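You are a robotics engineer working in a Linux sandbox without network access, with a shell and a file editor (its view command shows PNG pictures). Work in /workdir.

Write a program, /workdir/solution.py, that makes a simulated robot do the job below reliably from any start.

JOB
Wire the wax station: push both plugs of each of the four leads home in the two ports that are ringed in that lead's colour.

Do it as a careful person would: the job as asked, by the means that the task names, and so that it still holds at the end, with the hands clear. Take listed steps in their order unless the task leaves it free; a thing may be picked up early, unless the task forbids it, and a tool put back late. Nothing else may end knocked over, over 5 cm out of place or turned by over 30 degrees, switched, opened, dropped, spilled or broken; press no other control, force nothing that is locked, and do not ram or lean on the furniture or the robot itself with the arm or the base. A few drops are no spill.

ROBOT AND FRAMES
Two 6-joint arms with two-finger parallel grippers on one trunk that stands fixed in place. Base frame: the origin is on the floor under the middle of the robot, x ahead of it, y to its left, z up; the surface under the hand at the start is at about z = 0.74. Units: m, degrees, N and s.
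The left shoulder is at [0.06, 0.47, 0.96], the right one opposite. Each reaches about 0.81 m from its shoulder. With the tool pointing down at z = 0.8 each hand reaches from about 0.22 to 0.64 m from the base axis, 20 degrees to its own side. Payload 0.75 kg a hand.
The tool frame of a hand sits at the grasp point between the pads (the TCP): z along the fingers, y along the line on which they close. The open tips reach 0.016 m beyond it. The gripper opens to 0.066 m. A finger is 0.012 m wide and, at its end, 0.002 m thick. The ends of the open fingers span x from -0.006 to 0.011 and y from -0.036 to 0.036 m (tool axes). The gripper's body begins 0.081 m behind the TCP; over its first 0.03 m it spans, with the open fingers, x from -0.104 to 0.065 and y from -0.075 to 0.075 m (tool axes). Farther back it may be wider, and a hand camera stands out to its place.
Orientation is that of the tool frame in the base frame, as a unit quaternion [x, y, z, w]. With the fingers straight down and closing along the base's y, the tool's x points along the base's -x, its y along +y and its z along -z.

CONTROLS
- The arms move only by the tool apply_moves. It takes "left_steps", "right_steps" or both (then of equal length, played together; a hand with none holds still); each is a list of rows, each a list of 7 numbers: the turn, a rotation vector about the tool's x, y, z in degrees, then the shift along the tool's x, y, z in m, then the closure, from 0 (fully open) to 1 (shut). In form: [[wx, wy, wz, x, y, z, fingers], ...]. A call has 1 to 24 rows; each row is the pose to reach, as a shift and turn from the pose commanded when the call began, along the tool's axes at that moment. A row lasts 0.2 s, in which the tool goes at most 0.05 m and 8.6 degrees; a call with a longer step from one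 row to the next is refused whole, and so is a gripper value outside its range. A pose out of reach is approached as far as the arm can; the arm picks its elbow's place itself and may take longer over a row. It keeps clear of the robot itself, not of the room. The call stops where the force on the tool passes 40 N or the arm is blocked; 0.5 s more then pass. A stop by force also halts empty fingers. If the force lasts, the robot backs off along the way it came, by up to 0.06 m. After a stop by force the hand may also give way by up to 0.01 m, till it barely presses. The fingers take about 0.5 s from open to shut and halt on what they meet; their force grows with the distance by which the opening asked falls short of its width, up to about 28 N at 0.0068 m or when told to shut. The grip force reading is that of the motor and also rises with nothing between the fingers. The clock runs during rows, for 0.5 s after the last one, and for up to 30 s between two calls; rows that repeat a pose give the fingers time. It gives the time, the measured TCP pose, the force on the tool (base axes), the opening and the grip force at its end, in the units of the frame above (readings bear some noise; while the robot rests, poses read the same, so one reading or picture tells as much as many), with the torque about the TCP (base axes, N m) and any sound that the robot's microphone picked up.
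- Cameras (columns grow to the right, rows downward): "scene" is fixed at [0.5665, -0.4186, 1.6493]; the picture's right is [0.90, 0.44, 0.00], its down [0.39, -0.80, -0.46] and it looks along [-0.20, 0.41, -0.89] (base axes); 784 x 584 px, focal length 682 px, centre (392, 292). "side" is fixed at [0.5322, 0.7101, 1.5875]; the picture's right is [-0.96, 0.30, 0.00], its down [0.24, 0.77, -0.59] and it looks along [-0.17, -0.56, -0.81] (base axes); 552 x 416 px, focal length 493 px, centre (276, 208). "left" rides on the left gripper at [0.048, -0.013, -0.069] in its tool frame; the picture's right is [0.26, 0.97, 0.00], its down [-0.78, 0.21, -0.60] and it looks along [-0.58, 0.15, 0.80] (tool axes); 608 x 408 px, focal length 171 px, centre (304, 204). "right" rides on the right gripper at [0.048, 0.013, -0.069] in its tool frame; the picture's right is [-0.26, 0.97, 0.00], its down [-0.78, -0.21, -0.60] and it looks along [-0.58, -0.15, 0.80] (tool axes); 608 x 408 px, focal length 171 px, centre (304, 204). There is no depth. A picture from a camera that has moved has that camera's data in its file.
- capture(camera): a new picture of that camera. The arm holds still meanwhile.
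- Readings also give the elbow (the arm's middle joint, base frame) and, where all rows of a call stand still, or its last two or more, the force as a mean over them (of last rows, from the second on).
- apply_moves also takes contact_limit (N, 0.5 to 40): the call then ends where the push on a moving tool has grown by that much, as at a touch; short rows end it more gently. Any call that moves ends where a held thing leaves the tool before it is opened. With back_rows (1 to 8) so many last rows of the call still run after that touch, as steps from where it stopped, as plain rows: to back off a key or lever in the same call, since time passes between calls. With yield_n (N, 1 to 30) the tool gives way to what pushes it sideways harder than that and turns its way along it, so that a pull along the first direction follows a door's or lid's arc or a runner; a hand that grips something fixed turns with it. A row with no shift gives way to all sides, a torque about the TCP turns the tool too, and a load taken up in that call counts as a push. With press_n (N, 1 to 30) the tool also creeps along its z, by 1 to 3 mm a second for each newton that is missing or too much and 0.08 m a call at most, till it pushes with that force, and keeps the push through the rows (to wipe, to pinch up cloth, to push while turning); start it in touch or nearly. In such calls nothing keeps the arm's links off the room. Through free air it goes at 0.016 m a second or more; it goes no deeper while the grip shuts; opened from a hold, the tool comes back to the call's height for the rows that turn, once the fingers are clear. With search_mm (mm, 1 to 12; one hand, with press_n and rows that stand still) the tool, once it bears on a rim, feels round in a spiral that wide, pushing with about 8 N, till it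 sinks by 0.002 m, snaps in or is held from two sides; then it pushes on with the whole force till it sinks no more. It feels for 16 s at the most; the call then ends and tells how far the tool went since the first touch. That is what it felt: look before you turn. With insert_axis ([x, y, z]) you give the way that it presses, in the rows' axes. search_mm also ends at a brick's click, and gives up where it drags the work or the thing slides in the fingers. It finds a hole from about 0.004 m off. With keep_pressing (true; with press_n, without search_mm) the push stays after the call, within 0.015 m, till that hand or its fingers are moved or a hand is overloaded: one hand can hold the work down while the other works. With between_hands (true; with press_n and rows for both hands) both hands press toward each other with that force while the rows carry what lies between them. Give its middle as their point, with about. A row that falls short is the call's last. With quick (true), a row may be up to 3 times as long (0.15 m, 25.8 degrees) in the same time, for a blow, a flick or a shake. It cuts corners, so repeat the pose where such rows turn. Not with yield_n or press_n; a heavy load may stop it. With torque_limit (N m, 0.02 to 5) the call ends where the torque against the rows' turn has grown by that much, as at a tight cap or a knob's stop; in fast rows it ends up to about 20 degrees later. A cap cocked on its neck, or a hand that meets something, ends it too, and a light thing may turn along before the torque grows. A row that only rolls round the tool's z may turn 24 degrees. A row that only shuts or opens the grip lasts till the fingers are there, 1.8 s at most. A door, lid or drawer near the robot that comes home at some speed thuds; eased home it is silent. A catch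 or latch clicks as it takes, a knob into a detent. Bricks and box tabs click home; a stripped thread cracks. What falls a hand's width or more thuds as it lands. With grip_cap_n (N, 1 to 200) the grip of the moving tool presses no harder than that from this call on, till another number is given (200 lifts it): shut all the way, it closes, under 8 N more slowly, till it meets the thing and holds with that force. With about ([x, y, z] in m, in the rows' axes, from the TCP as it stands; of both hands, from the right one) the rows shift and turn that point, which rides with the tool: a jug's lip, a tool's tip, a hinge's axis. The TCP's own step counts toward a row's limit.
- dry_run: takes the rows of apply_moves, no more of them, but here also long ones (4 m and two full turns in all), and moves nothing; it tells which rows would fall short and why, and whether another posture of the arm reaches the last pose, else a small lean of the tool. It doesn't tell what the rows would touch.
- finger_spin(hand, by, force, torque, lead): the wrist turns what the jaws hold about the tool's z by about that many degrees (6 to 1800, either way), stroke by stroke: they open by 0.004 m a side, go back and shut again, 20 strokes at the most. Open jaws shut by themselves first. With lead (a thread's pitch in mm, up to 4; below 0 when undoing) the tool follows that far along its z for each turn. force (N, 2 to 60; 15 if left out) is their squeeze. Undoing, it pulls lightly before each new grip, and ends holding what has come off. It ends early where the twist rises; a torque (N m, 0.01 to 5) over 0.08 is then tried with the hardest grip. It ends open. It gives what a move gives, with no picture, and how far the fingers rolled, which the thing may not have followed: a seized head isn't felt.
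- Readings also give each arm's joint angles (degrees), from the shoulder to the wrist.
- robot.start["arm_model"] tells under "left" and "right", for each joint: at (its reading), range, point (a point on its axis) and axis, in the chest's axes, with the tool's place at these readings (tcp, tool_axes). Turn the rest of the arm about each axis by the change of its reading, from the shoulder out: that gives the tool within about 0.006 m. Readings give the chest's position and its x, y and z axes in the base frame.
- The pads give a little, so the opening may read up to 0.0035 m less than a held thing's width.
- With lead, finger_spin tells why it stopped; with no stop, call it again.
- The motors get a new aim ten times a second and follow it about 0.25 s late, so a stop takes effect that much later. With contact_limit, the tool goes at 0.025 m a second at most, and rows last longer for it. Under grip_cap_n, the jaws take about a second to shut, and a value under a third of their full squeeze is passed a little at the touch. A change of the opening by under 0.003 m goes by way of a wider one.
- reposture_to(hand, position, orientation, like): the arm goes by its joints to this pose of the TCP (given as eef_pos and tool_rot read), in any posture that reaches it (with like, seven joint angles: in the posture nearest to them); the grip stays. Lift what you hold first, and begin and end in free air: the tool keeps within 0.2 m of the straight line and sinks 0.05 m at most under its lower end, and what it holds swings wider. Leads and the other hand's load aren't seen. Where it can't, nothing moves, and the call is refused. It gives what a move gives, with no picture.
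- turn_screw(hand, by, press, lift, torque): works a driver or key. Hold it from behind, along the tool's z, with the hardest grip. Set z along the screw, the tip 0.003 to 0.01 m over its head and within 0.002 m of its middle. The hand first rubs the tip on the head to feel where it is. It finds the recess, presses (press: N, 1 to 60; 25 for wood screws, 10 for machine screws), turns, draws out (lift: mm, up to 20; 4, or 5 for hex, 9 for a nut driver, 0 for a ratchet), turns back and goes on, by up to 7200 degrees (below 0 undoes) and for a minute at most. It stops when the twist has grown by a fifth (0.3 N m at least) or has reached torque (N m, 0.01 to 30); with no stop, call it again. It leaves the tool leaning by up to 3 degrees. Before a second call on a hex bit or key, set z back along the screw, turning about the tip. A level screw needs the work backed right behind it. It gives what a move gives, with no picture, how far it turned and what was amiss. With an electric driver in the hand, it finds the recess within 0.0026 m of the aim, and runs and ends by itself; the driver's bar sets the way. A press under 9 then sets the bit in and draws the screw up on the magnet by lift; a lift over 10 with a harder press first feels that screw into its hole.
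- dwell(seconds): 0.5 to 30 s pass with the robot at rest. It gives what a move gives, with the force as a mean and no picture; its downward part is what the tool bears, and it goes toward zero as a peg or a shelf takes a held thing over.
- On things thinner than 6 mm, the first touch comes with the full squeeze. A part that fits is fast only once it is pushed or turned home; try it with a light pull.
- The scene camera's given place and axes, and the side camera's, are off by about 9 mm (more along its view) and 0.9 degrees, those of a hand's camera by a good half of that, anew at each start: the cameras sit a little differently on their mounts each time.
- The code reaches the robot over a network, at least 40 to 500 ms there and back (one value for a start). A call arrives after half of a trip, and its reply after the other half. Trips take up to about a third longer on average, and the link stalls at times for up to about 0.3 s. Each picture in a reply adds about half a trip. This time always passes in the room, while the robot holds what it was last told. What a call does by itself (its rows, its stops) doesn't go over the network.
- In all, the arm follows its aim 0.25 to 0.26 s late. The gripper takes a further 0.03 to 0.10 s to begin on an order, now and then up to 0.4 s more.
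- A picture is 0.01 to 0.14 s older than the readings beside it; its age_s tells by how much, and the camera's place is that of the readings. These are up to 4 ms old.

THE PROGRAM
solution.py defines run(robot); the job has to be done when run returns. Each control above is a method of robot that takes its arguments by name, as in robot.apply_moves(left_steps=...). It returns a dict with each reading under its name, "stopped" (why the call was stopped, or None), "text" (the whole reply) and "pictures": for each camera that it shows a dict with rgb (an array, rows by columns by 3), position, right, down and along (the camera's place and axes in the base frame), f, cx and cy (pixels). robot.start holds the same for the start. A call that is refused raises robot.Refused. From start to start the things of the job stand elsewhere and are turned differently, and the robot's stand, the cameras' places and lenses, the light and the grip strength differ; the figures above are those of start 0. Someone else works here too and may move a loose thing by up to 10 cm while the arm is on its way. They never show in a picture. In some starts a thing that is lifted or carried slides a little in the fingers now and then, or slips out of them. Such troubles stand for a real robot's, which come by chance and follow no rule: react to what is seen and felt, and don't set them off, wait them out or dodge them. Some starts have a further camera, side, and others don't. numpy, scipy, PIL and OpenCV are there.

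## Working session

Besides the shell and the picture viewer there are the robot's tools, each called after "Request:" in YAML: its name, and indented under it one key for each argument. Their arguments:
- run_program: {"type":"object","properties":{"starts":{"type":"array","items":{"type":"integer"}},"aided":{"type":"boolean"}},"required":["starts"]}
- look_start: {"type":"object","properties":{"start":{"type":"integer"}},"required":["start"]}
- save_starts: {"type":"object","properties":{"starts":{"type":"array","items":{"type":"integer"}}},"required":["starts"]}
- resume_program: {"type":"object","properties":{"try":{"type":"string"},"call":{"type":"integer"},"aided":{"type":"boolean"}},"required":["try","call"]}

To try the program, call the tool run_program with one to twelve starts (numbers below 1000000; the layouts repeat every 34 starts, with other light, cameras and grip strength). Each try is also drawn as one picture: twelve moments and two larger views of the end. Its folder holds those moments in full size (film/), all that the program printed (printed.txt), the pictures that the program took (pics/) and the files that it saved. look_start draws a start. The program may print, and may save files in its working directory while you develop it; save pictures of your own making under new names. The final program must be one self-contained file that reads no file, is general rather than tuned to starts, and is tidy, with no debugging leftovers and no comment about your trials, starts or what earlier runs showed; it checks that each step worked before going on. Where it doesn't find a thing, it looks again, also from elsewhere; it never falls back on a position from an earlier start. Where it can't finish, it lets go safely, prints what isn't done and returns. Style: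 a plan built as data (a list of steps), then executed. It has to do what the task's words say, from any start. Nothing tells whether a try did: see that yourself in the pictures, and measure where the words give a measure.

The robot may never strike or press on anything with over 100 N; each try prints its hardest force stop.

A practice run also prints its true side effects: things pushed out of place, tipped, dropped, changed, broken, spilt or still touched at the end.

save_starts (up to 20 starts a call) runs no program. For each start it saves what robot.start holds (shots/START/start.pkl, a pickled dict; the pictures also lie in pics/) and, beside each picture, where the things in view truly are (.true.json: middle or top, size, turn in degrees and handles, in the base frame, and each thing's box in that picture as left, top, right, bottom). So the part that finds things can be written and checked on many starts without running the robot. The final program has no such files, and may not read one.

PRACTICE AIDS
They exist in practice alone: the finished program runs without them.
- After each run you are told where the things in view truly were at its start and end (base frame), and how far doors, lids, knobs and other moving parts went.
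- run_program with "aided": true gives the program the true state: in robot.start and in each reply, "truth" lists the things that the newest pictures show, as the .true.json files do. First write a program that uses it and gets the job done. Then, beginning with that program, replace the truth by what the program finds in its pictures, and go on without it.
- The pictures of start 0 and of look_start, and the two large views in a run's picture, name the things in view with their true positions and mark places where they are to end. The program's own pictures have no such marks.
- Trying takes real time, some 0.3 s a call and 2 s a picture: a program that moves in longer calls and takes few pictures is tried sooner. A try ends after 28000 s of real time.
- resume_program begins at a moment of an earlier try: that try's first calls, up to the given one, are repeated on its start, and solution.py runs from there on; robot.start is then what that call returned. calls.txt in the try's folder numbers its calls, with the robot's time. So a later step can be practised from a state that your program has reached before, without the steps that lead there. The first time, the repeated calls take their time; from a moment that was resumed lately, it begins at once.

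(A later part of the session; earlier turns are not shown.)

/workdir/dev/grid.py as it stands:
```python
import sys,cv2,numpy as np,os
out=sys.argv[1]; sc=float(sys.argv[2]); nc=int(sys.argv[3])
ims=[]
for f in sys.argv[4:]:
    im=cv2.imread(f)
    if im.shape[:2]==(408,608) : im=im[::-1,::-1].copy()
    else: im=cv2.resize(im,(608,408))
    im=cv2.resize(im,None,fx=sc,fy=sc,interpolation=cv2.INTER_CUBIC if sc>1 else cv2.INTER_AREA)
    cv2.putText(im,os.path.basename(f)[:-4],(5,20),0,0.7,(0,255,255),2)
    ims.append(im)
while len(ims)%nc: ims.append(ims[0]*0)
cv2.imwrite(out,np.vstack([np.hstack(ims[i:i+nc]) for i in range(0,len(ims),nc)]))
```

View /workdir/dev/a.png

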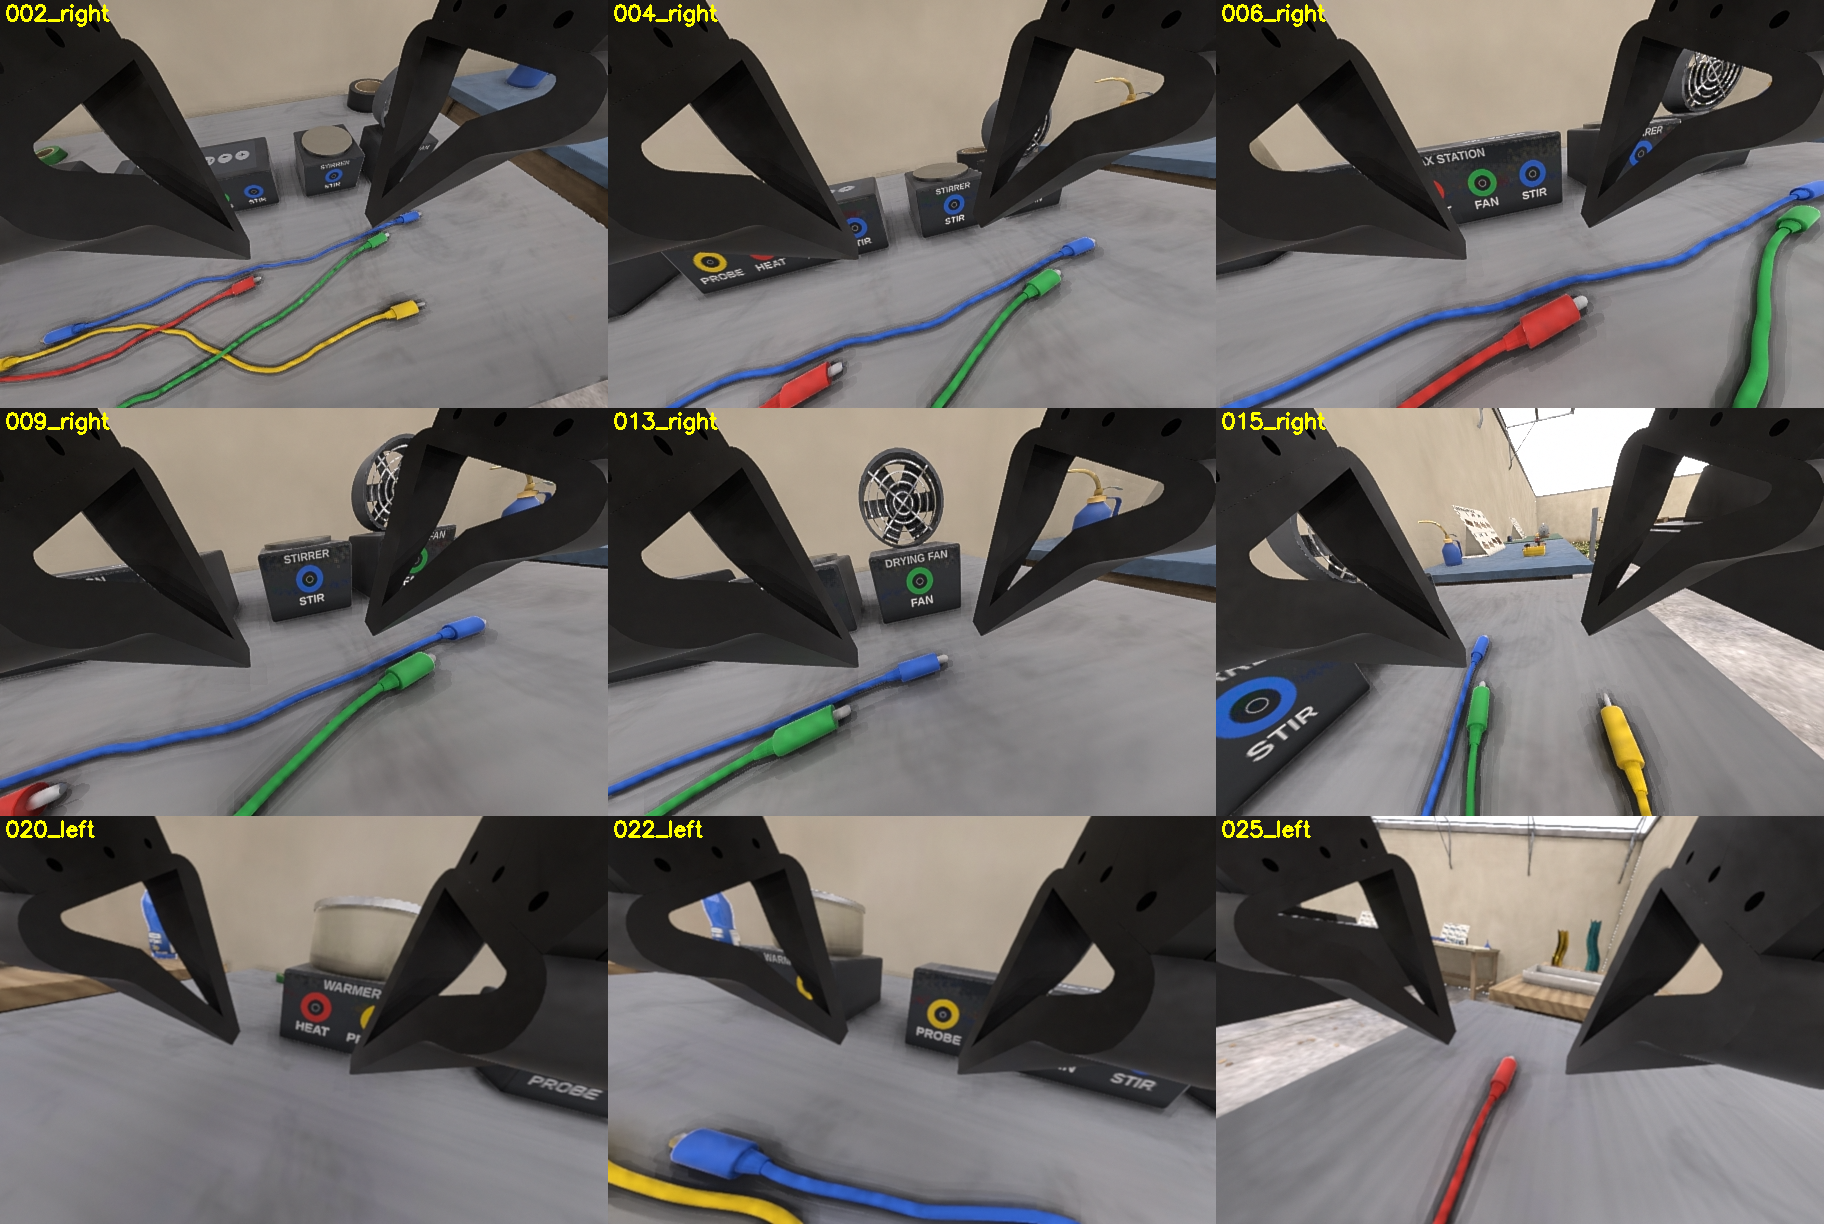

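```bash
cd /workdir; cat > dev/k1.py <<'E'
import pickle,numpy as np
from scipy.spatial.transform import Rotation as Rot
np.set_printoptions(precision=4,suppress=True,linewidth=200)
L=pickle.load(open('runs/003_start0/log.pkl','rb'))
am=L[0]['arm_model']
def fk(m,q):
    R=np.eye(3);t=np.zeros(3)
    for j in range(7):
        a=np.array(m['axis'][j]); 
        if not a.any(): continue
        a=a/np.linalg.norm(a); p=np.array(m['point'][j])
        Rj=Rot.from_rotvec(a*np.radians(q[j]-m['at'][j])).as_matrix()
        t=t+R@(p-Rj@p); R=R@Rj
    return R@np.array(m['tcp'])+t+[0,0,.96],R@np.array(m['tool_axes']).T
for r in L:
    if 'left_eef_pos' not in r: 
        print({k:{a:b for a,b in v.items() if a!='rgb'} for k,v in r['pictures'].items()}.keys(), r['truth'][1])
        continue
    for h in ('left','right'):
        p,R=fk(am[h],r[h+'_joint angles'])
        print(h,(p-r[h+'_eef_pos'])*1000,Rot.from_matrix(R@Rot.from_quat(r[h+'_tool_rot']).as_matrix().T).as_rotvec(degrees=True))
for h in ('left','right'):
    p,R=fk(am[h],np.zeros(7)); print(p,R)
    P=np.array(am[h]['point']); print(np.linalg.norm(np.diff(P,axis=0),axis=1), np.linalg.norm(P[-1]-am[h]['tcp']))
for s in range(0,34,5):
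    d=pickle.load(open(f'shots/{s}/start.pkl','rb'))
    for h in ('left','right'):
        p,R=fk(d['arm_model'][h],np.zeros(7)); 
        Rt=Rot.from_quat(d[h+'_tool_rot']).as_matrix(); c=d['pictures'][h]
        print(s,h,p, Rt.T@(c['position']-d[h+'_eef_pos']), Rt.T@c['along'],Rt.T@c['right'])
E
python3 dev/k1.py | cut -c1-220
```

```text
left [-0.0269  0.0368  0.0133] [ 0.0732 -0.0274  0.06  ]
right [ 0.3621 -0.0789  0.0061] [-0.0853  0.0629 -0.0764]
left [-0.0269  0.0368 -0.0867] [ 0.0732 -0.0274  0.06  ]
right [-0.0335  0.1047 -0.1369] [ 0.0275 -0.0609  0.01  ]
dict_keys(['right']) {'name': 'green plug', 'centre': [0.278, 0.269, 0.746], 'size': [0.013, 0.013, 0.048], 'yaw': -179.0, 'tilt': 90, 'foot_top_z': [0.738, 0.755]}
left [-0.0269  0.0368 -0.0867] [ 0.0732 -0.0274  0.06  ]
right [-0.1592  0.0253 -0.3152] [-0.0756 -0.0392  0.0575]
dict_keys(['right']) {'name': 'green plug', 'centre': [0.278, 0.269, 0.746], 'size': [0.013, 0.013, 0.048], 'yaw': -179.0, 'tilt': 90, 'foot_top_z': [0.738, 0.755]}
left [-0.0269  0.0368 -0.0867] [ 0.0732 -0.0274  0.06  ]
right [ 0.3503 -0.0845  0.1899] [ 0.0336 -0.0849  0.0228]
dict_keys(['right']) {'name': 'green plug', 'centre': [0.278, 0.269, 0.746], 'size': [0.013, 0.013, 0.048], 'yaw': -179.0, 'tilt': 90, 'foot_top_z': [0.738, 0.755]}
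left [-0.0269  0.0368 -0.1867] [ 0.0732 -0.0274  0.06  ]
right [ 0.2887 -0.0459 -0.0445] [ 0.0389  0.0738 -0.0315]
dict_keys(['right']) {'name': 'green plug', 'centre': [0.278, 0.269, 0.746], 'size': [0.013, 0.013, 0.048], 'yaw': -179.0, 'tilt': 90, 'foot_top_z': [0.738, 0.755]}
dict_keys(['scene']) {'name': 'green plug', 'centre': [0.278, 0.269, 0.746], 'size': [0.013, 0.013, 0.048], 'yaw': -179.0, 'tilt': 90, 'foot_top_z': [0.738, 0.755]}
dict_keys(['side']) {'name': 'green plug', 'centre': [0.278, 0.269, 0.746], 'size': [0.013, 0.013, 0.048], 'yaw': -179.0, 'tilt': 90, 'foot_top_z': [0.738, 0.755]}
left [-0.0269  0.0368 -0.1867] [ 0.0732 -0.0274  0.06  ]
right [-0.3769 -0.5653 -0.4066] [-0.0953  0.0434 -0.0543]
dict_keys(['right']) {'name': 'green plug', 'centre': [0.278, 0.269, 0.746], 'size': [0.013, 0.013, 0.048], 'yaw': -179.0, 'tilt': 90, 'foot_top_z': [0.738, 0.755]}
left [-0.0269  0.0368 -0.1867] [ 0.0732 -0.0274  0.06  ]
right [0.0906 0.3576 0.0393] [-0.0671  0.0612  0.1054]
dict_keys(['right']) {'name': 'green plug', 'centre': [0.278, 0.269, 0.746], 'size': [0.013, 0.013, 0.048], 'yaw': -179.0, 'tilt': 90, 'foot_top_z': [0.738, 0.755]}
left [ 0.2444 -0.033   0.1569] [ 0.0519 -0.0761  0.0789]
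right [0.0443 0.1875 0.1974] [ 0.0796 -0.0127 -0.0531]
dict_keys(['left']) {'name': 'green plug', 'centre': [0.278, 0.269, 0.746], 'size': [0.013, 0.013, 0.048], 'yaw': -179.0, 'tilt': 90, 'foot_top_z': [0.738, 0.755]}
left [ 0.0381 -0.1208 -0.3499] [ 0.0709  0.0461 -0.0667]
right [ 0.0443 -0.0125  0.1974] [ 0.0796 -0.0127 -0.0531]
dict_keys(['left']) {'name': 'green plug', 'centre': [0.278, 0.269, 0.746], 'size': [0.013, 0.013, 0.048], 'yaw': -179.0, 'tilt': 90, 'foot_top_z': [0.738, 0.755]}
left [-0.1584 -0.0057 -0.0856] [ 0.053   0.0081 -0.0771]
right [ 0.1719 -0.0038 -0.2739] [ 0.0796 -0.0127 -0.0531]
dict_keys(['left']) {'name': 'green plug', 'centre': [0.278, 0.269, 0.746], 'size': [0.013, 0.013, 0.048], 'yaw': -179.0, 'tilt': 90, 'foot_top_z': [0.738, 0.755]}
left [0.2341 0.1064 0.1531] [0.0286 0.0134 0.0211]
right [0.2709 0.2232 0.0446] [-0.0849 -0.0357  0.0157]
dict_keys(['left']) {'name': 'green plug', 'centre': [0.278, 0.269, 0.746], 'size': [0.013, 0.013, 0.048], 'yaw': -179.0, 'tilt': 90, 'foot_top_z': [0.738, 0.755]}
dict_keys(['scene']) {'name': 'green plug', 'centre': [0.278, 0.269, 0.746], 'size': [0.013, 0.013, 0.048], 'yaw': -179.0, 'tilt': 90, 'foot_top_z': [0.738, 0.755]}
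dict_keys(['side']) {'name': 'green plug', 'centre': [0.278, 0.269, 0.746], 'size': [0.013, 0.013, 0.048], 'yaw': -179.0, 'tilt': 90, 'foot_top_z': [0.738, 0.755]}
[0.1196 0.4701 1.7597] [[ 1.      0.0007 -0.0007]
 [-0.0007  1.      0.0001]
 [ 0.0007 -0.0001  1.    ]]
[0.048  0.     0.3059 0.2    0.1    0.1047] 0.0950194190678937
[ 0.1195 -0.47    1.7598] [[ 1.     -0.0007 -0.0007]
 [ 0.0008  1.     -0.0001]
 [ 0.0007  0.0001  1.    ]]
[0.0481 0.     0.3059 0.2001 0.1    0.1047] 0.09502741709633068
0 left [0.1196 0.4701 1.7597] [ 0.0484 -0.0126 -0.0694] [-0.577   0.1555  0.8019] [ 0.2583  0.9661 -0.0013]
0 right [ 0.1195 -0.47    1.7598] [ 0.0471  0.012  -0.07  ] [-0.5768 -0.1523  0.8027] [-0.2549  0.967   0.0004]
5 left [0.1194 0.47   1.7597] [ 0.0486 -0.0127 -0.069 ] [-0.578   0.1522  0.8017] [0.2563 0.9667 0.0011]
5 right [ 0.1194 -0.47    1.7597] [ 0.0471  0.012  -0.0697] [-0.5778 -0.1533  0.8016] [-0.2567  0.9665 -0.0003]
10 left [0.1195 0.47   1.7597] [ 0.0476 -0.012  -0.0693] [-0.5771  0.1534  0.8022] [ 0.2558  0.9668 -0.0008]
10 right [ 0.1194 -0.47    1.7598] [ 0.0483  0.0126 -0.0697] [-0.5772 -0.1528  0.8022] [-0.2567  0.9665 -0.0006]
15 left [0.1195 0.47   1.7598] [ 0.0471 -0.0132 -0.0692] [-0.5764  0.1533  0.8027] [ 0.2563  0.9667 -0.0006]
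15 right [ 0.1195 -0.47    1.7598] [ 0.0481  0.0133 -0.0697] [-0.5756 -0.1519  0.8035] [-0.2547  0.967   0.0004]
20 left [0.1195 0.47   1.7597] [ 0.0482 -0.0135 -0.069 ] [-0.5781  0.1494  0.8022] [0.2532 0.9674 0.0022]
20 right [ 0.1193 -0.47    1.7597] [ 0.0471  0.013  -0.07  ] [-0.5764 -0.1542  0.8025] [-0.2582  0.9661  0.0002]
25 left [0.1194 0.47   1.7598] [ 0.0475 -0.0118 -0.0689] [-0.577   0.1553  0.8018] [ 0.2572  0.9663 -0.0021]
25 right [ 0.1194 -0.4701  1.7596] [ 0.0483  0.0124 -0.0699] [-0.5776 -0.1517  0.8021] [-0.257   0.9664 -0.0022]
30 left [0.1196 0.4699 1.7597] [ 0.0473 -0.0124 -0.0693] [-0.5759  0.1548  0.8027] [ 0.2563  0.9666 -0.0026]
30 right [ 0.1195 -0.47    1.7598] [ 0.0486  0.0127 -0.0698] [-0.5766 -0.1507  0.8029] [-0.2559  0.9668 -0.0025]
```

```bash
cd /workdir; cat > dev/k2.py <<'E'
import pickle,numpy as np,cv2
from scipy.spatial.transform import Rotation as Rot
np.set_printoptions(precision=4,suppress=True,linewidth=200)
L=pickle.load(open('runs/003_start0/log.pkl','rb'))
last=None;ims=[]
for r in L:
    if 'left_eef_pos' in r: last=r
    for h,c in r['pictures'].items():
        if h in('left','right'):
            Rt=Rot.from_quat(last[h+'_tool_rot']).as_matrix()
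            print(h,Rt.T@(c['position']-last[h+'_eef_pos']), Rt.T@c['along'])
            ims.append(c)
def ray(c,u,v):
    u,v=607-u,407-v
    d=c['along']+c['right']*(u-304)/c['f']+c['down']*(v-204)/c['f']; return c['position'],d/np.linalg.norm(d)
def tri(rs):
    A=sum(np.eye(3)-np.outer(d,d) for p,d in rs); b=sum((np.eye(3)-np.outer(d,d))@p for p,d in rs)
    X=np.linalg.solve(A,b); return X,[round(1000*np.linalg.norm(np.cross(X-p,d)),1) for p,d in rs]
I=ims[2:]
print('stirrer',tri([ray(I[0],333,176),ray(I[1],954-608,204),ray(I[2],1640-1216,153),ray(I[3],309,579-408),ray(I[5],1255-1216,706-408)]))
print('st blue',tri([ray(I[0],254,191),ray(I[1],856-608,228),ray(I[2],1532-1216,174)]))
print('fan',tri([ray(I[3],418,560-408),ray(I[4],919-608,580-408)]))
c=I[5];cv2.imwrite('dev/a.png',cv2.resize(c['rgb'][::-1,::-1,::-1][200:408,0:460],None,fx=4,fy=4,interpolation=cv2.INTER_CUBIC))
E
python3 dev/k2.py
```

```text
right [ 0.0471  0.012  -0.07  ] [-0.5768 -0.1523  0.8027]
left [ 0.0484 -0.0126 -0.0694] [-0.577   0.1555  0.8019]
right [ 0.0475  0.0119 -0.0698] [-0.5789 -0.15    0.8015]
right [ 0.0474  0.0117 -0.0693] [-0.5807 -0.1494  0.8003]
right [ 0.0471  0.0123 -0.0696] [-0.5784 -0.1502  0.8018]
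right [ 0.0473  0.0115 -0.0697] [-0.5769 -0.1493  0.803 ]
right [ 0.0476  0.0116 -0.0695] [-0.5779 -0.1499  0.8022]
right [ 0.047   0.013  -0.0693] [-0.5771 -0.1523  0.8023]
left [ 0.0487 -0.0123 -0.0691] [-0.5792  0.1537  0.8005]
left [ 0.0487 -0.0124 -0.0693] [-0.5775  0.1531  0.8019]
left [ 0.0482 -0.0124 -0.0695] [-0.5769  0.1553  0.802 ]
left [ 0.0477 -0.0121 -0.0691] [-0.5776  0.1549  0.8016]
stirrer (array([ 0.5027, -0.1769,  0.7897]), [np.float64(8.4), np.float64(0.7), np.float64(2.0), np.float64(3.4), np.float64(7.7)])
st blue (array([ 0.5139, -0.0459,  0.7823]), [np.float64(5.7), np.float64(2.8), np.float64(3.1)])
fan (array([ 0.4958, -0.3028,  0.7886]), [np.float64(0.5), np.float64(0.5)])
```

View /workdir/dev/a.png

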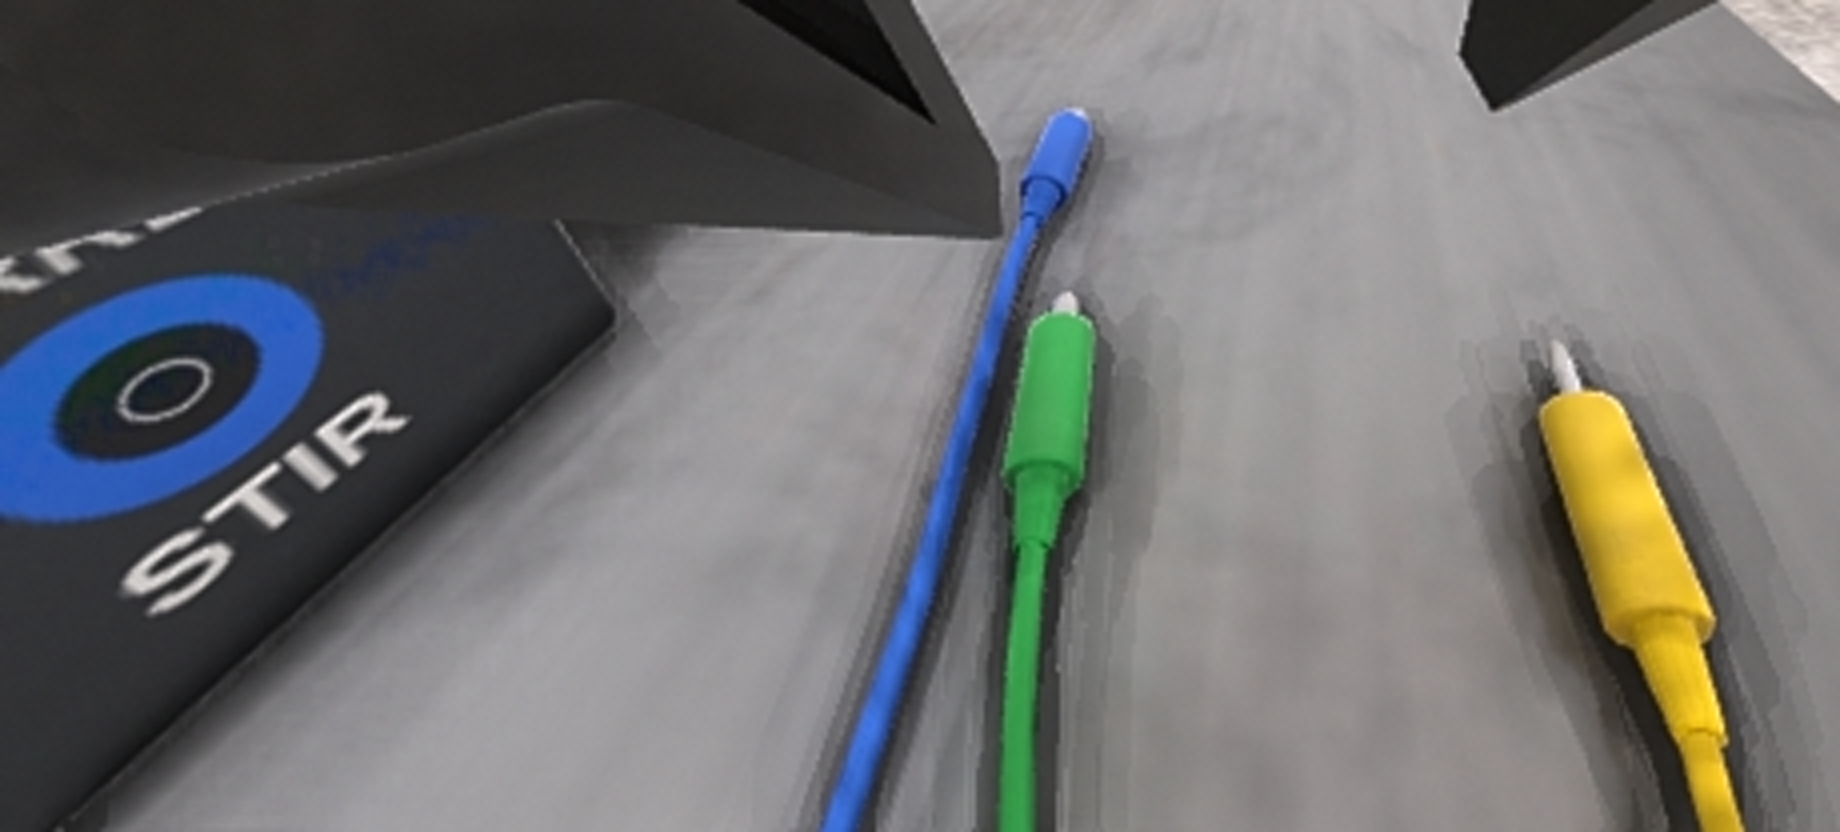

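```bash
cd /workdir; cat > dev/base.py <<'E'
import numpy as np, pickle, time, os, cv2
from scipy.spatial.transform import Rotation as Rot
np.set_printoptions(precision=4,suppress=True,linewidth=200)
def rx(a): c,s=np.cos(a),np.sin(a); return np.array([[1,0,0],[0,c,-s],[0,s,c]])
def ry(a): c,s=np.cos(a),np.sin(a); return np.array([[c,0,s],[0,1,0],[-s,0,c]])
def rz(a): c,s=np.cos(a),np.sin(a); return np.array([[c,-s,0],[s,c,0],[0,0,1]])
def orient(yaw, tilt):
    return rz(np.radians(yaw))@ry(-np.radians(tilt))@np.diag([-1.,1,-1])
class Dev:
    def __init__(s,robot):
        s.robot=robot; st=robot.start; s.log=[dict(st)]; s.last=st
        s.cmd={h:(np.array(st[h+'_eef_pos']),Rot.from_quat(st[h+'_tool_rot']).as_matrix()) for h in ('left','right')}
        s.g={'left':0,'right':0}
    def pose(s,h): return np.array(s.last[h+'_eef_pos']),Rot.from_quat(s.last[h+'_tool_rot']).as_matrix()
    def go(s,h,p,R=None,gap=None,step=0.03,hold=0,**kw):
        p0,R0=s.cmd[h]; p=np.array(p,float)
        if R is None: R=R0
        if gap is not None: s.g[h]=float(np.clip(1-gap/0.066,0,1))
        d=R0.T@(p-p0); w=Rot.from_matrix(R0.T@R).as_rotvec(degrees=True)
        n=int(max(1,np.ceil(np.linalg.norm(d)/step),np.ceil(np.linalg.norm(w)/7)))
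        rows=[[*(w*k/n),*(d*k/n),s.g[h]] for k in list(range(1,n+1))+[n]*hold]
        r=s.robot.apply_moves(**{h+'_steps':[[float(x) for x in q] for q in rows]},**kw)
        s.cmd[h]=(p,R); s.last=r
        pm,Rm=s.pose(h)
        print(len(s.log),h,n,'p',pm,'err',np.round((pm-p)*1000,1),np.round(Rot.from_matrix(Rm@R.T).as_rotvec(degrees=True),1),r['stopped'],'F',r[h+'_force'],'gap',r[h+'_finger_gap'],r[h+'_gripper_force'],r[h+'_joint angles'])
        if r['stopped']: s.cmd[h]=(pm,Rm)
        r['cmd']=dict(s.cmd); s.log.append(r)
        return r
    def cap(s,c):
        r=s.robot.capture(camera=c); s.log.append(r); return r['pictures'][c]
    def save(s): pickle.dump(s.log,open('log.pkl','wb'))
E
cat dev/base.py > solution.py; cat >> solution.py <<'E'
def run(robot):
    D=Dev(robot); h='right'
    R=orient(-88,30); tip=np.array([0.0025,0,0.011])
    P=np.array([0.308,-0.197,0.7465])
    D.go(h,P+[0,0,0.06]-R@tip,R,gap=0.03); D.cap(h)
    D.go(h,P+[0,0,0.02]-R@tip,R,gap=0.03); D.cap(h)
    r=D.go(h,P+[0,0,-0.02]-R@tip,R,step=0.005,contact_limit=5); print(r['text']); D.cap(h)
    D.go(h,D.cmd[h][0],D.cmd[h][1],gap=0); D.cap(h)
    D.go(h,D.cmd[h][0]+[0,0,0.05]); D.cap(h)
    R=orient(0,30); Q=np.array([0.503,-0.177,0.785])
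    D.go(h,Q+[-0.07,0,0.04]-R@tip,R); D.cap(h)
    D.go(h,Q+[-0.04,0,0.04]-R@tip,R); D.cap(h)
    D.go(h,Q+[-0.04,0,0.025]-R@tip,R); D.cap(h)
    D.go(h,Q+[-0.04,0,0.012]-R@tip,R); D.cap(h)
    D.go(h,Q+[-0.04,0,0.0]-R@tip,R); D.cap(h); D.cap('scene'); D.cap('side')
    B=Q+[-0.05,0,0.04]-R@tip
    D.go(h,B); D.cap(h)
    for ax in range(3):
        e=np.eye(3)[ax]*0.003
        for k in [1,2,3,4,3,2,1,0,-1,-2,-3,-4,-3,-2,-1,0]:
            D.go(h,B+e*k); D.cap(h)
    D.save()
E
```

```text
(no output)
```

Request:
run_program:
  starts: [0]

```text
start 0: the program ran to its end; ended at 57 s after 120 calls; force stops 0; side effects: yellow lead b is still touched; picture: runs/004_start0/film.png
truly, at the start (base frame, m): green lead middle [0.321, 0.029, 0.744]; green plug middle [0.278, 0.269, 0.746], turned -179.0 degrees; green plug middle [0.398, -0.204, 0.746], turned 14.0 degrees; red lead middle [0.345, 0.239, 0.744]; red plug middle [0.336, 0.484, 0.746], turned 180.0 degrees; red plug middle [0.38, -0.003, 0.746], turned 12.0 degrees; blue lead middle [0.399, -0.028, 0.742]; blue plug middle [0.376, 0.216, 0.746], turned -178.0 degrees; blue plug middle [0.423, -0.273, 0.746], turned 7.0 degrees; yellow lead middle [0.328, 0.042, 0.742]; yellow plug middle [0.357, 0.281, 0.746], turned 8.0 degrees; yellow plug middle [0.308, -0.197, 0.746], turned 155.0 degrees
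truly, at the end (base frame, m): green lead middle [0.338, 0.032, 0.744]; green plug middle [0.274, 0.269, 0.747], turned 6.0 degrees; green plug middle [0.395, -0.207, 0.747], turned -168.0 degrees; red lead middle [0.345, 0.239, 0.743]; red plug middle [0.334, 0.484, 0.747], turned 2.0 degrees; red plug middle [0.378, -0.004, 0.747], turned -169.0 degrees; blue lead middle [0.399, -0.028, 0.742]; blue plug middle [0.376, 0.216, 0.746], turned -178.0 degrees; blue plug middle [0.423, -0.273, 0.746], turned 7.0 degrees; yellow lead middle [0.362, -0.004, 0.759]; yellow plug middle [0.354, 0.239, 0.747], turned -6.0 degrees; yellow plug middle [0.457, -0.184, 0.814], turned -91.0 degrees; duct tape middle [0.822, -0.38, 0.764], turned -76.0 degrees
.4 [44.5, 25.4, 0.0, 105.5, -38.9, 34.0, 75.2]
91 right 1 p [ 0.4485 -0.1854  0.8346] err [-1.2 -8.4 -7.2] [-0.3  0.9 -0.9] None F [-2.0, -1.6, -2.0] gap 0.0115 27.7 [44.6, 25.4, 0.0, 105.5, -38.4, 34.3, 74.7]
93 right 1 p [ 0.4479 -0.1861  0.8344] err [ -1.8  -9.1 -10.4] [-0.6  1.2 -0.9] None F [-0.5, -1.3, -3.5] gap 0.0115 28.1 [44.6, 25.4, 0.0, 105.4, -38.1, 34.6, 74.3]
95 right 1 p [ 0.4476 -0.1862  0.8364] err [ -2.1  -9.2 -11.4] [-0.8  1.3 -0.7] None F [-0.6, -1.2, -3.6] gap 0.0115 27.8 [44.6, 25.1, 0.0, 105.3, -37.6, 35.0, 73.6]
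97 right 1 p [ 0.4479 -0.1857  0.8368] err [-1.8 -8.7 -8. ] [-0.7  1.2 -0.7] None F [0.3, -0.3, -2.1] gap 0.0115 28.0 [44.6, 25.1, 0.0, 105.3, -37.7, 34.9, 73.6]
99 right 1 p [ 0.4488 -0.1848  0.8376] err [-0.9 -7.8 -4.2] [-0.4  0.9 -0.7] None F [-1.1, -1.7, -0.7] gap 0.0115 28.3 [44.6, 25.1, 0.0, 105.3, -38.0, 34.6, 74.0]
101 right 1 p [ 0.4502 -0.1836  0.8384] err [ 0.5 -6.6 -0.4] [-0.   0.5 -0.7] None F [-1.4, -1.0, 0.2] gap 0.0115 28.1 [44.6, 25.1, 0.0, 105.3, -38.6, 34.2, 74.8]
103 right 1 p [ 0.4507 -0.1833  0.837 ] err [ 1.  -6.3  1.2] [ 0.1  0.3 -0.7] None F [-2.9, -1.6, 1.6] gap 0.0115 28.1 [44.6, 25.3, 0.0, 105.3, -39.0, 33.9, 75.2]
105 right 1 p [ 0.4513 -0.182   0.8347] err [ 1.6 -5.   1.9] [ 0.3  0.2 -0.6] None F [-1.4, -1.0, 2.2] gap 0.0115 27.5 [44.6, 25.7, 0.0, 105.2, -39.5, 33.4, 75.8]
107 right 1 p [ 0.4515 -0.1819  0.8324] err [ 1.8 -4.9  2.6] [ 0.3  0.1 -0.7] None F [-0.1, -0.7, 1.7] gap 0.0115 27.7 [44.6, 26.0, 0.0, 105.2, -39.9, 33.1, 76.3]
109 right 1 p [ 0.4517 -0.1817  0.8301] err [ 2.  -4.7  3.3] [ 0.3  0.1 -0.7] None F [-0.9, -0.8, 1.9] gap 0.0115 28.0 [44.6, 26.3, 0.0, 105.3, -40.2, 32.9, 76.7]
111 right 1 p [ 0.4521 -0.1814  0.8273] err [ 2.4 -4.4  3.5] [ 0.3  0.1 -0.6] None F [-0.5, -1.0, 1.5] gap 0.0115 27.8 [44.6, 26.8, 0.0, 105.3, -40.7, 32.6, 77.2]
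113 right 1 p [ 0.4514 -0.1818  0.8265] err [ 1.7 -4.8 -0.3] [ 0.1  0.3 -0.9] None F [-0.1, -1.7, 0.1] gap 0.0115 28.1 [44.7, 26.8, 0.0, 105.2, -40.4, 32.8, 77.1]
115 right 1 p [ 0.4508 -0.1822  0.8261] err [ 1.1 -5.2 -3.7] [ 0.1  0.5 -0.8] None F [-0.2, -1.0, -1.0] gap 0.0115 28.4 [44.7, 26.8, 0.0, 105.2, -40.1, 32.9, 76.8]
117 right 1 p [ 0.4495 -0.1831  0.8258] err [-0.2 -6.1 -7. ] [-0.3  0.8 -0.8] None F [-0.3, 1.0, -2.9] gap 0.0115 27.9 [44.7, 26.8, 0.0, 105.2, -39.6, 33.3, 76.2]
119 right 1 p [ 0.4489 -0.184   0.8258] err [ -0.8  -7.  -10. ] [-0.6  1.  -0.8] None F [1.6, 1.2, -3.7] gap 0.0115 27.9 [44.7, 26.7, 0.0, 105.2, -39.3, 33.6, 75.6]
```

```bash
cd /workdir/runs/004_start0; grep -E '^[0-9]+ right' printed.txt | cut -c1-200 | head -48; cd pics;  python3 ../../../dev/grid.py ../../../dev/a.png 1 3 004_right.png 006_right.png 008_right.png 010_right.png 012_right.png 014_right.png 016_right.png 018_right.png 020_right.png
```

```text
1 right 14 p [ 0.3064 -0.187   0.8219] err [-1.5  6.7  4.6] [ 1.2 -0.3  0.6] None F [0.2, 1.0, 1.7] gap 0.03 0.1 [57.6, 32.7, 0.0, 95.0, -16.8, 77.0, 152.4]
3 right 2 p [ 0.3065 -0.1876  0.7818] err [-1.4  6.1  4.5] [0.6 0.2 0.5] None F [-1.1, -1.5, 2.3] gap 0.03 0.1 [57.4, 37.9, 0.0, 95.0, -17.0, 72.6, 153.7]
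5 right 9 p [ 0.3065 -0.1893  0.7606] err [-1.4  4.4 23.3] [0.3 0.1 0.2] stopped in row 7 (right hand): the force on the tool changed by as much as was asked; the commanded pose now lies on the row's 
7 right 1 p [ 0.3068 -0.1893  0.7606] err [0.3 0.  0. ] [0. 0. 0.] None F [1.4, 2.4, -0.5] gap 0.0115 27.5 [57.3, 40.6, 0.0, 95.0, -17.4, 70.2, 154.7]
9 right 2 p [ 0.3069 -0.1897  0.8059] err [ 0.4 -0.4 -4.7] [-0.3  0.1  0.1] None F [3.2, 5.7, -2.7] gap 0.0115 27.8 [57.3, 35.0, 0.0, 95.0, -17.0, 75.9, 152.9]
11 right 13 p [ 0.4281 -0.1773  0.8308] err [-1.6 -0.3 -5. ] [-0.4  0.5 -0.3] None F [3.2, 4.6, -2.2] gap 0.0115 27.6 [47.5, 24.6, 0.0, 108.1, -41.6, 33.9, 80.1]
13 right 2 p [ 0.456  -0.1808  0.8355] err [-3.7 -3.8 -0.3] [ 0.1  0.5 -0.2] None F [-5.1, -4.8, 0.8] gap 0.0115 28.6 [44.2, 26.2, 0.0, 104.0, -38.3, 33.8, 73.8]
15 right 1 p [ 0.4577 -0.1794  0.8218] err [-2.  -2.4  1. ] [ 0.1  0.5 -0.2] None F [-2.3, -1.6, 1.9] gap 0.0115 28.5 [44.2, 28.2, 0.0, 103.9, -40.1, 32.3, 75.9]
17 right 1 p [ 0.4585 -0.1788  0.8095] err [-1.2 -1.8  1.7] [ 0.2  0.3 -0.2] None F [-2.5, -0.8, 2.0] gap 0.0115 28.1 [44.2, 29.9, 0.0, 103.9, -42.1, 30.9, 78.2]
19 right 1 p [ 0.4598 -0.1777  0.7996] err [ 0.1 -0.7  3.8] [ 0.4 -0.  -0.2] None F [-0.4, -0.3, 0.9] gap 0.0115 27.4 [44.2, 31.3, 0.0, 103.9, -44.2, 29.7, 80.6]
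23 right 2 p [ 0.4529 -0.1825  0.8297] err [ 3.2 -5.5 -6.1] [-0.1  0.5 -0.9] None F [4.7, 3.7, -2.7] gap 0.0115 28.5 [44.5, 26.6, 0.0, 104.7, -39.3, 33.5, 75.6]
25 right 1 p [ 0.452  -0.1831  0.8296] err [-0.7 -6.1 -6.2] [-0.3  0.8 -0.7] None F [0.6, 0.7, -3.0] gap 0.0115 28.5 [44.5, 26.5, 0.0, 104.7, -38.9, 33.7, 75.0]
27 right 1 p [ 0.4523 -0.1818  0.8305] err [-3.4 -4.8 -5.3] [-0.3  0.8 -0.3] None F [-2.8, -3.0, -1.5] gap 0.0115 28.0 [44.5, 26.5, 0.0, 104.5, -38.5, 33.8, 74.3]
29 right 1 p [ 0.454  -0.1797  0.8328] err [-4.7 -2.7 -3. ] [-0.1  0.6 -0.1] None F [-4.1, -3.0, -0.5] gap 0.0115 28.0 [44.5, 26.5, 0.0, 104.0, -38.3, 33.8, 73.9]
31 right 1 p [ 0.458  -0.1788  0.8354] err [-3.7 -1.8 -0.4] [ 0.1  0.3 -0.2] None F [-5.1, -3.8, 0.4] gap 0.0115 27.5 [44.2, 26.6, 0.0, 103.3, -37.9, 34.0, 73.3]
33 right 1 p [ 0.4583 -0.1788  0.8356] err [-0.4 -1.8 -0.2] [ 0.1  0.3 -0.2] None F [0.0, 1.3, 0.6] gap 0.0115 27.7 [44.2, 26.6, 0.0, 103.3, -38.0, 34.0, 73.3]
35 right 1 p [ 0.458  -0.1799  0.8347] err [ 2.3 -2.9 -1.1] [ 0.1  0.5 -0.6] None F [3.8, 2.6, 1.0] gap 0.0115 28.2 [44.2, 26.6, 0.0, 103.5, -38.3, 34.0, 73.9]
37 right 1 p [ 0.4553 -0.1827  0.8316] err [ 2.6 -5.7 -4.2] [-0.2  0.6 -0.8] None F [5.1, 3.8, -1.6] gap 0.0115 28.2 [44.2, 26.6, 0.0, 104.2, -38.7, 33.8, 74.6]
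39 right 1 p [ 0.4523 -0.1834  0.8295] err [ 2.6 -6.4 -6.3] [-0.4  0.8 -0.7] None F [6.0, 3.8, -2.8] gap 0.0115 28.2 [44.4, 26.6, 0.0, 104.7, -39.0, 33.8, 75.1]
41 right 1 p [ 0.4496 -0.1825  0.8302] err [ 2.9 -5.5 -5.6] [-0.3  0.7 -0.7] None F [5.5, 4.5, -2.9] gap 0.0115 28.1 [44.8, 26.2, 0.0, 105.1, -39.3, 33.7, 75.6]
43 right 1 p [ 0.4467 -0.182   0.8302] err [ 3.  -5.  -5.6] [-0.3  0.7 -0.7] None F [5.3, 4.5, -2.6] gap 0.0115 28.4 [45.1, 26.0, 0.0, 105.6, -39.5, 33.7, 76.2]
45 right 1 p [ 0.4432 -0.1814  0.8304] err [ 2.5 -4.4 -5.4] [-0.3  0.7 -0.7] None F [5.1, 4.3, -3.4] gap 0.0115 27.6 [45.5, 25.7, 0.0, 106.1, -39.7, 33.7, 76.8]
47 right 1 p [ 0.4398 -0.1829  0.83  ] err [ 2.1 -5.9 -5.8] [-0.3  0.7 -0.7] None F [5.6, 5.0, -3.1] gap 0.0115 27.7 [45.7, 25.3, 0.0, 106.8, -40.2, 33.7, 77.5]
49 right 1 p [ 0.4395 -0.1826  0.8302] err [-1.2 -5.6 -5.6] [-0.3  0.7 -0.7] None F [1.6, 2.3, -3.5] gap 0.0115 28.5 [45.7, 25.3, 0.0, 106.9, -40.1, 33.6, 77.4]
51 right 1 p [ 0.4393 -0.1824  0.8302] err [-4.4 -5.4 -5.6] [-0.5  0.8 -0.4] None F [-2.4, -1.1, -0.7] gap 0.0115 28.1 [45.8, 25.3, 0.0, 106.8, -39.9, 33.6, 77.0]
53 right 1 p [ 0.4428 -0.1815  0.8323] err [-3.9 -4.5 -3.5] [-0.3  0.7 -0.2] None F [-3.8, -3.4, 0.7] gap 0.0115 28.2 [45.5, 25.3, 0.0, 106.4, -39.6, 33.6, 76.3]
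55 right 1 p [ 0.4464 -0.1797  0.8354] err [-3.3 -2.7 -0.4] [ 0.   0.3 -0.1] None F [-5.8, -4.2, -0.1] gap 0.0115 27.9 [45.3, 25.3, 0.0, 105.6, -39.2, 33.6, 75.6]
57 right 1 p [ 0.4476 -0.1788  0.8356] err [-2.1 -4.8 -0.2] [ 0.1  0.5 -0.3] None F [-3.7, -3.2, 1.2] gap 0.0115 28.4 [45.2, 25.6, 0.0, 105.2, -39.1, 33.9, 75.6]
59 right 1 p [ 0.4495 -0.1777  0.8363] err [-0.2 -6.7  0.5] [ 0.1  0.5 -0.7] None F [-4.2, -3.9, 1.3] gap 0.0115 28.0 [45.2, 25.8, 0.0, 104.5, -38.8, 34.4, 75.5]
61 right 1 p [ 0.4501 -0.1755  0.8359] err [ 0.4 -7.5  0.1] [ 0.1  0.5 -0.7] None F [-4.1, -5.3, 1.0] gap 0.0115 28.2 [45.4, 26.1, 0.0, 104.0, -38.7, 34.7, 75.5]
63 right 1 p [ 0.4503 -0.1721  0.8358] err [ 0.6 -7.1  0. ] [-0.   0.5 -0.8] None F [-5.0, -4.3, -0.1] gap 0.0115 27.8 [45.7, 26.5, 0.0, 103.3, -38.5, 35.1, 75.5]
65 right 1 p [ 0.4503 -0.1712  0.8363] err [ 0.6 -3.2  0.5] [ 0.3  0.3 -0.6] None F [0.7, 0.2, 0.1] gap 0.0115 27.9 [45.7, 26.6, 0.0, 103.3, -38.5, 34.9, 75.5]
67 right 1 p [ 0.4497 -0.1714  0.835 ] err [ 0.  -0.4 -0.8] [ 0.3  0.3 -0.4] None F [2.7, 3.8, -0.2] gap 0.0115 28.1 [45.7, 26.5, 0.0, 103.5, -38.6, 34.5, 75.5]
69 right 1 p [ 0.4495 -0.1736  0.8332] err [-0.2  0.4 -2.6] [ 0.2  0.5 -0.4] None F [3.2, 4.1, -1.1] gap 0.0115 28.2 [45.5, 26.5, 0.0, 103.9, -38.7, 34.3, 75.5]
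71 right 1 p [ 0.449  -0.1773  0.8309] err [-0.7 -0.3 -4.9] [-0.1  0.7 -0.5] None F [4.2, 5.4, -2.0] gap 0.0115 27.8 [45.2, 26.5, 0.0, 104.5, -38.9, 34.0, 75.4]
73 right 1 p [ 0.4482 -0.1806  0.8298] err [-1.5 -0.6 -6. ] [-0.3  0.7 -0.2] None F [5.0, 5.0, -3.0] gap 0.0115 27.9 [45.0, 26.2, 0.0, 105.2, -39.2, 33.5, 75.4]
75 right 1 p [ 0.4488 -0.1842  0.8299] err [-0.9 -1.2 -5.9] [-0.1  0.7 -0.5] None F [4.1, 5.5, -2.6] gap 0.0115 28.6 [44.5, 26.0, 0.0, 105.7, -39.3, 33.1, 75.4]
77 right 1 p [ 0.4481 -0.1869  0.829 ] err [-1.6 -0.9 -6.8] [-0.3  0.8 -0.3] None F [4.3, 5.2, -2.9] gap 0.0115 28.6 [44.3, 25.7, 0.0, 106.4, -39.6, 32.7, 75.4]
79 right 1 p [ 0.448  -0.1896  0.8303] err [-1.7 -0.6 -5.5] [-0.   0.8 -0.4] None F [3.7, 5.4, -2.4] gap 0.0115 28.2 [44.1, 25.3, 0.0, 106.8, -39.6, 32.6, 75.4]
81 right 1 p [ 0.4481 -0.1901  0.8304] err [-1.6 -4.1 -5.4] [-0.1  0.7 -0.4] None F [1.5, 0.9, -2.4] gap 0.0115 27.8 [44.1, 25.3, 0.0, 106.9, -39.6, 32.6, 75.4]
83 right 1 p [ 0.4481 -0.1907  0.8307] err [-1.6 -7.7 -5.1] [-0.3  0.8 -0.6] None F [-2.4, -3.4, -1.2] gap 0.0115 28.2 [44.1, 25.3, 0.0, 106.8, -39.6, 32.9, 75.4]
85 right 1 p [ 0.4491 -0.1884  0.8326] err [-0.6 -8.4 -3.2] [-0.3  0.6 -0.7] None F [-2.6, -3.8, 0.2] gap 0.0115 28.4 [44.2, 25.3, 0.0, 106.4, -39.5, 33.2, 75.4]
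87 right 1 p [ 0.4498 -0.1846  0.8349] err [ 0.1 -7.6 -0.9] [-0.1  0.5 -0.5] None F [-4.6, -4.0, 1.6] gap 0.0115 27.7 [44.5, 25.4, 0.0, 105.7, -39.3, 33.5, 75.4]
89 right 1 p [ 0.4496 -0.1849  0.8351] err [-0.1 -7.9 -3.7] [-0.2  0.6 -0.9] None F [-3.4, -3.4, -0.6] gap 0.0115 28.4 [44.5, 25.4, 0.0, 105.5, -38.9, 34.0, 75.2]
91 right 1 p [ 0.4485 -0.1854  0.8346] err [-1.2 -8.4 -7.2] [-0.3  0.9 -0.9] None F [-2.0, -1.6, -2.0] gap 0.0115 27.7 [44.6, 25.4, 0.0, 105.5, -38.4, 34.3, 74.7]
93 right 1 p [ 0.4479 -0.1861  0.8344] err [ -1.8  -9.1 -10.4] [-0.6  1.2 -0.9] None F [-0.5, -1.3, -3.5] gap 0.0115 28.1 [44.6, 25.4, 0.0, 105.4, -38.1, 34.6, 74.3]
95 right 1 p [ 0.4476 -0.1862  0.8364] err [ -2.1  -9.2 -11.4] [-0.8  1.3 -0.7] None F [-0.6, -1.2, -3.6] gap 0.0115 27.8 [44.6, 25.1, 0.0, 105.3, -37.6, 35.0, 73.6]
97 right 1 p [ 0.4479 -0.1857  0.8368] err [-1.8 -8.7 -8. ] [-0.7  1.2 -0.7] None F [0.3, -0.3, -2.1] gap 0.0115 28.0 [44.6, 25.1, 0.0, 105.3, -37.7, 34.9, 73.6][ WARN:0@0.021] global loadsave.cpp:275 findDecoder imread_('006_right.png'): can't open/read file: check file path/integrity
Traceback (most recent call last):
  File "/workdir/runs/004_start0/pics/../../../dev/grid.py", line 6, in <module>
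    if im.shape[:2]==(408,608) : im=im[::-1,::-1].copy()
       ^^^^^^^^
AttributeError: 'NoneType' object has no attribute 'shape'
```

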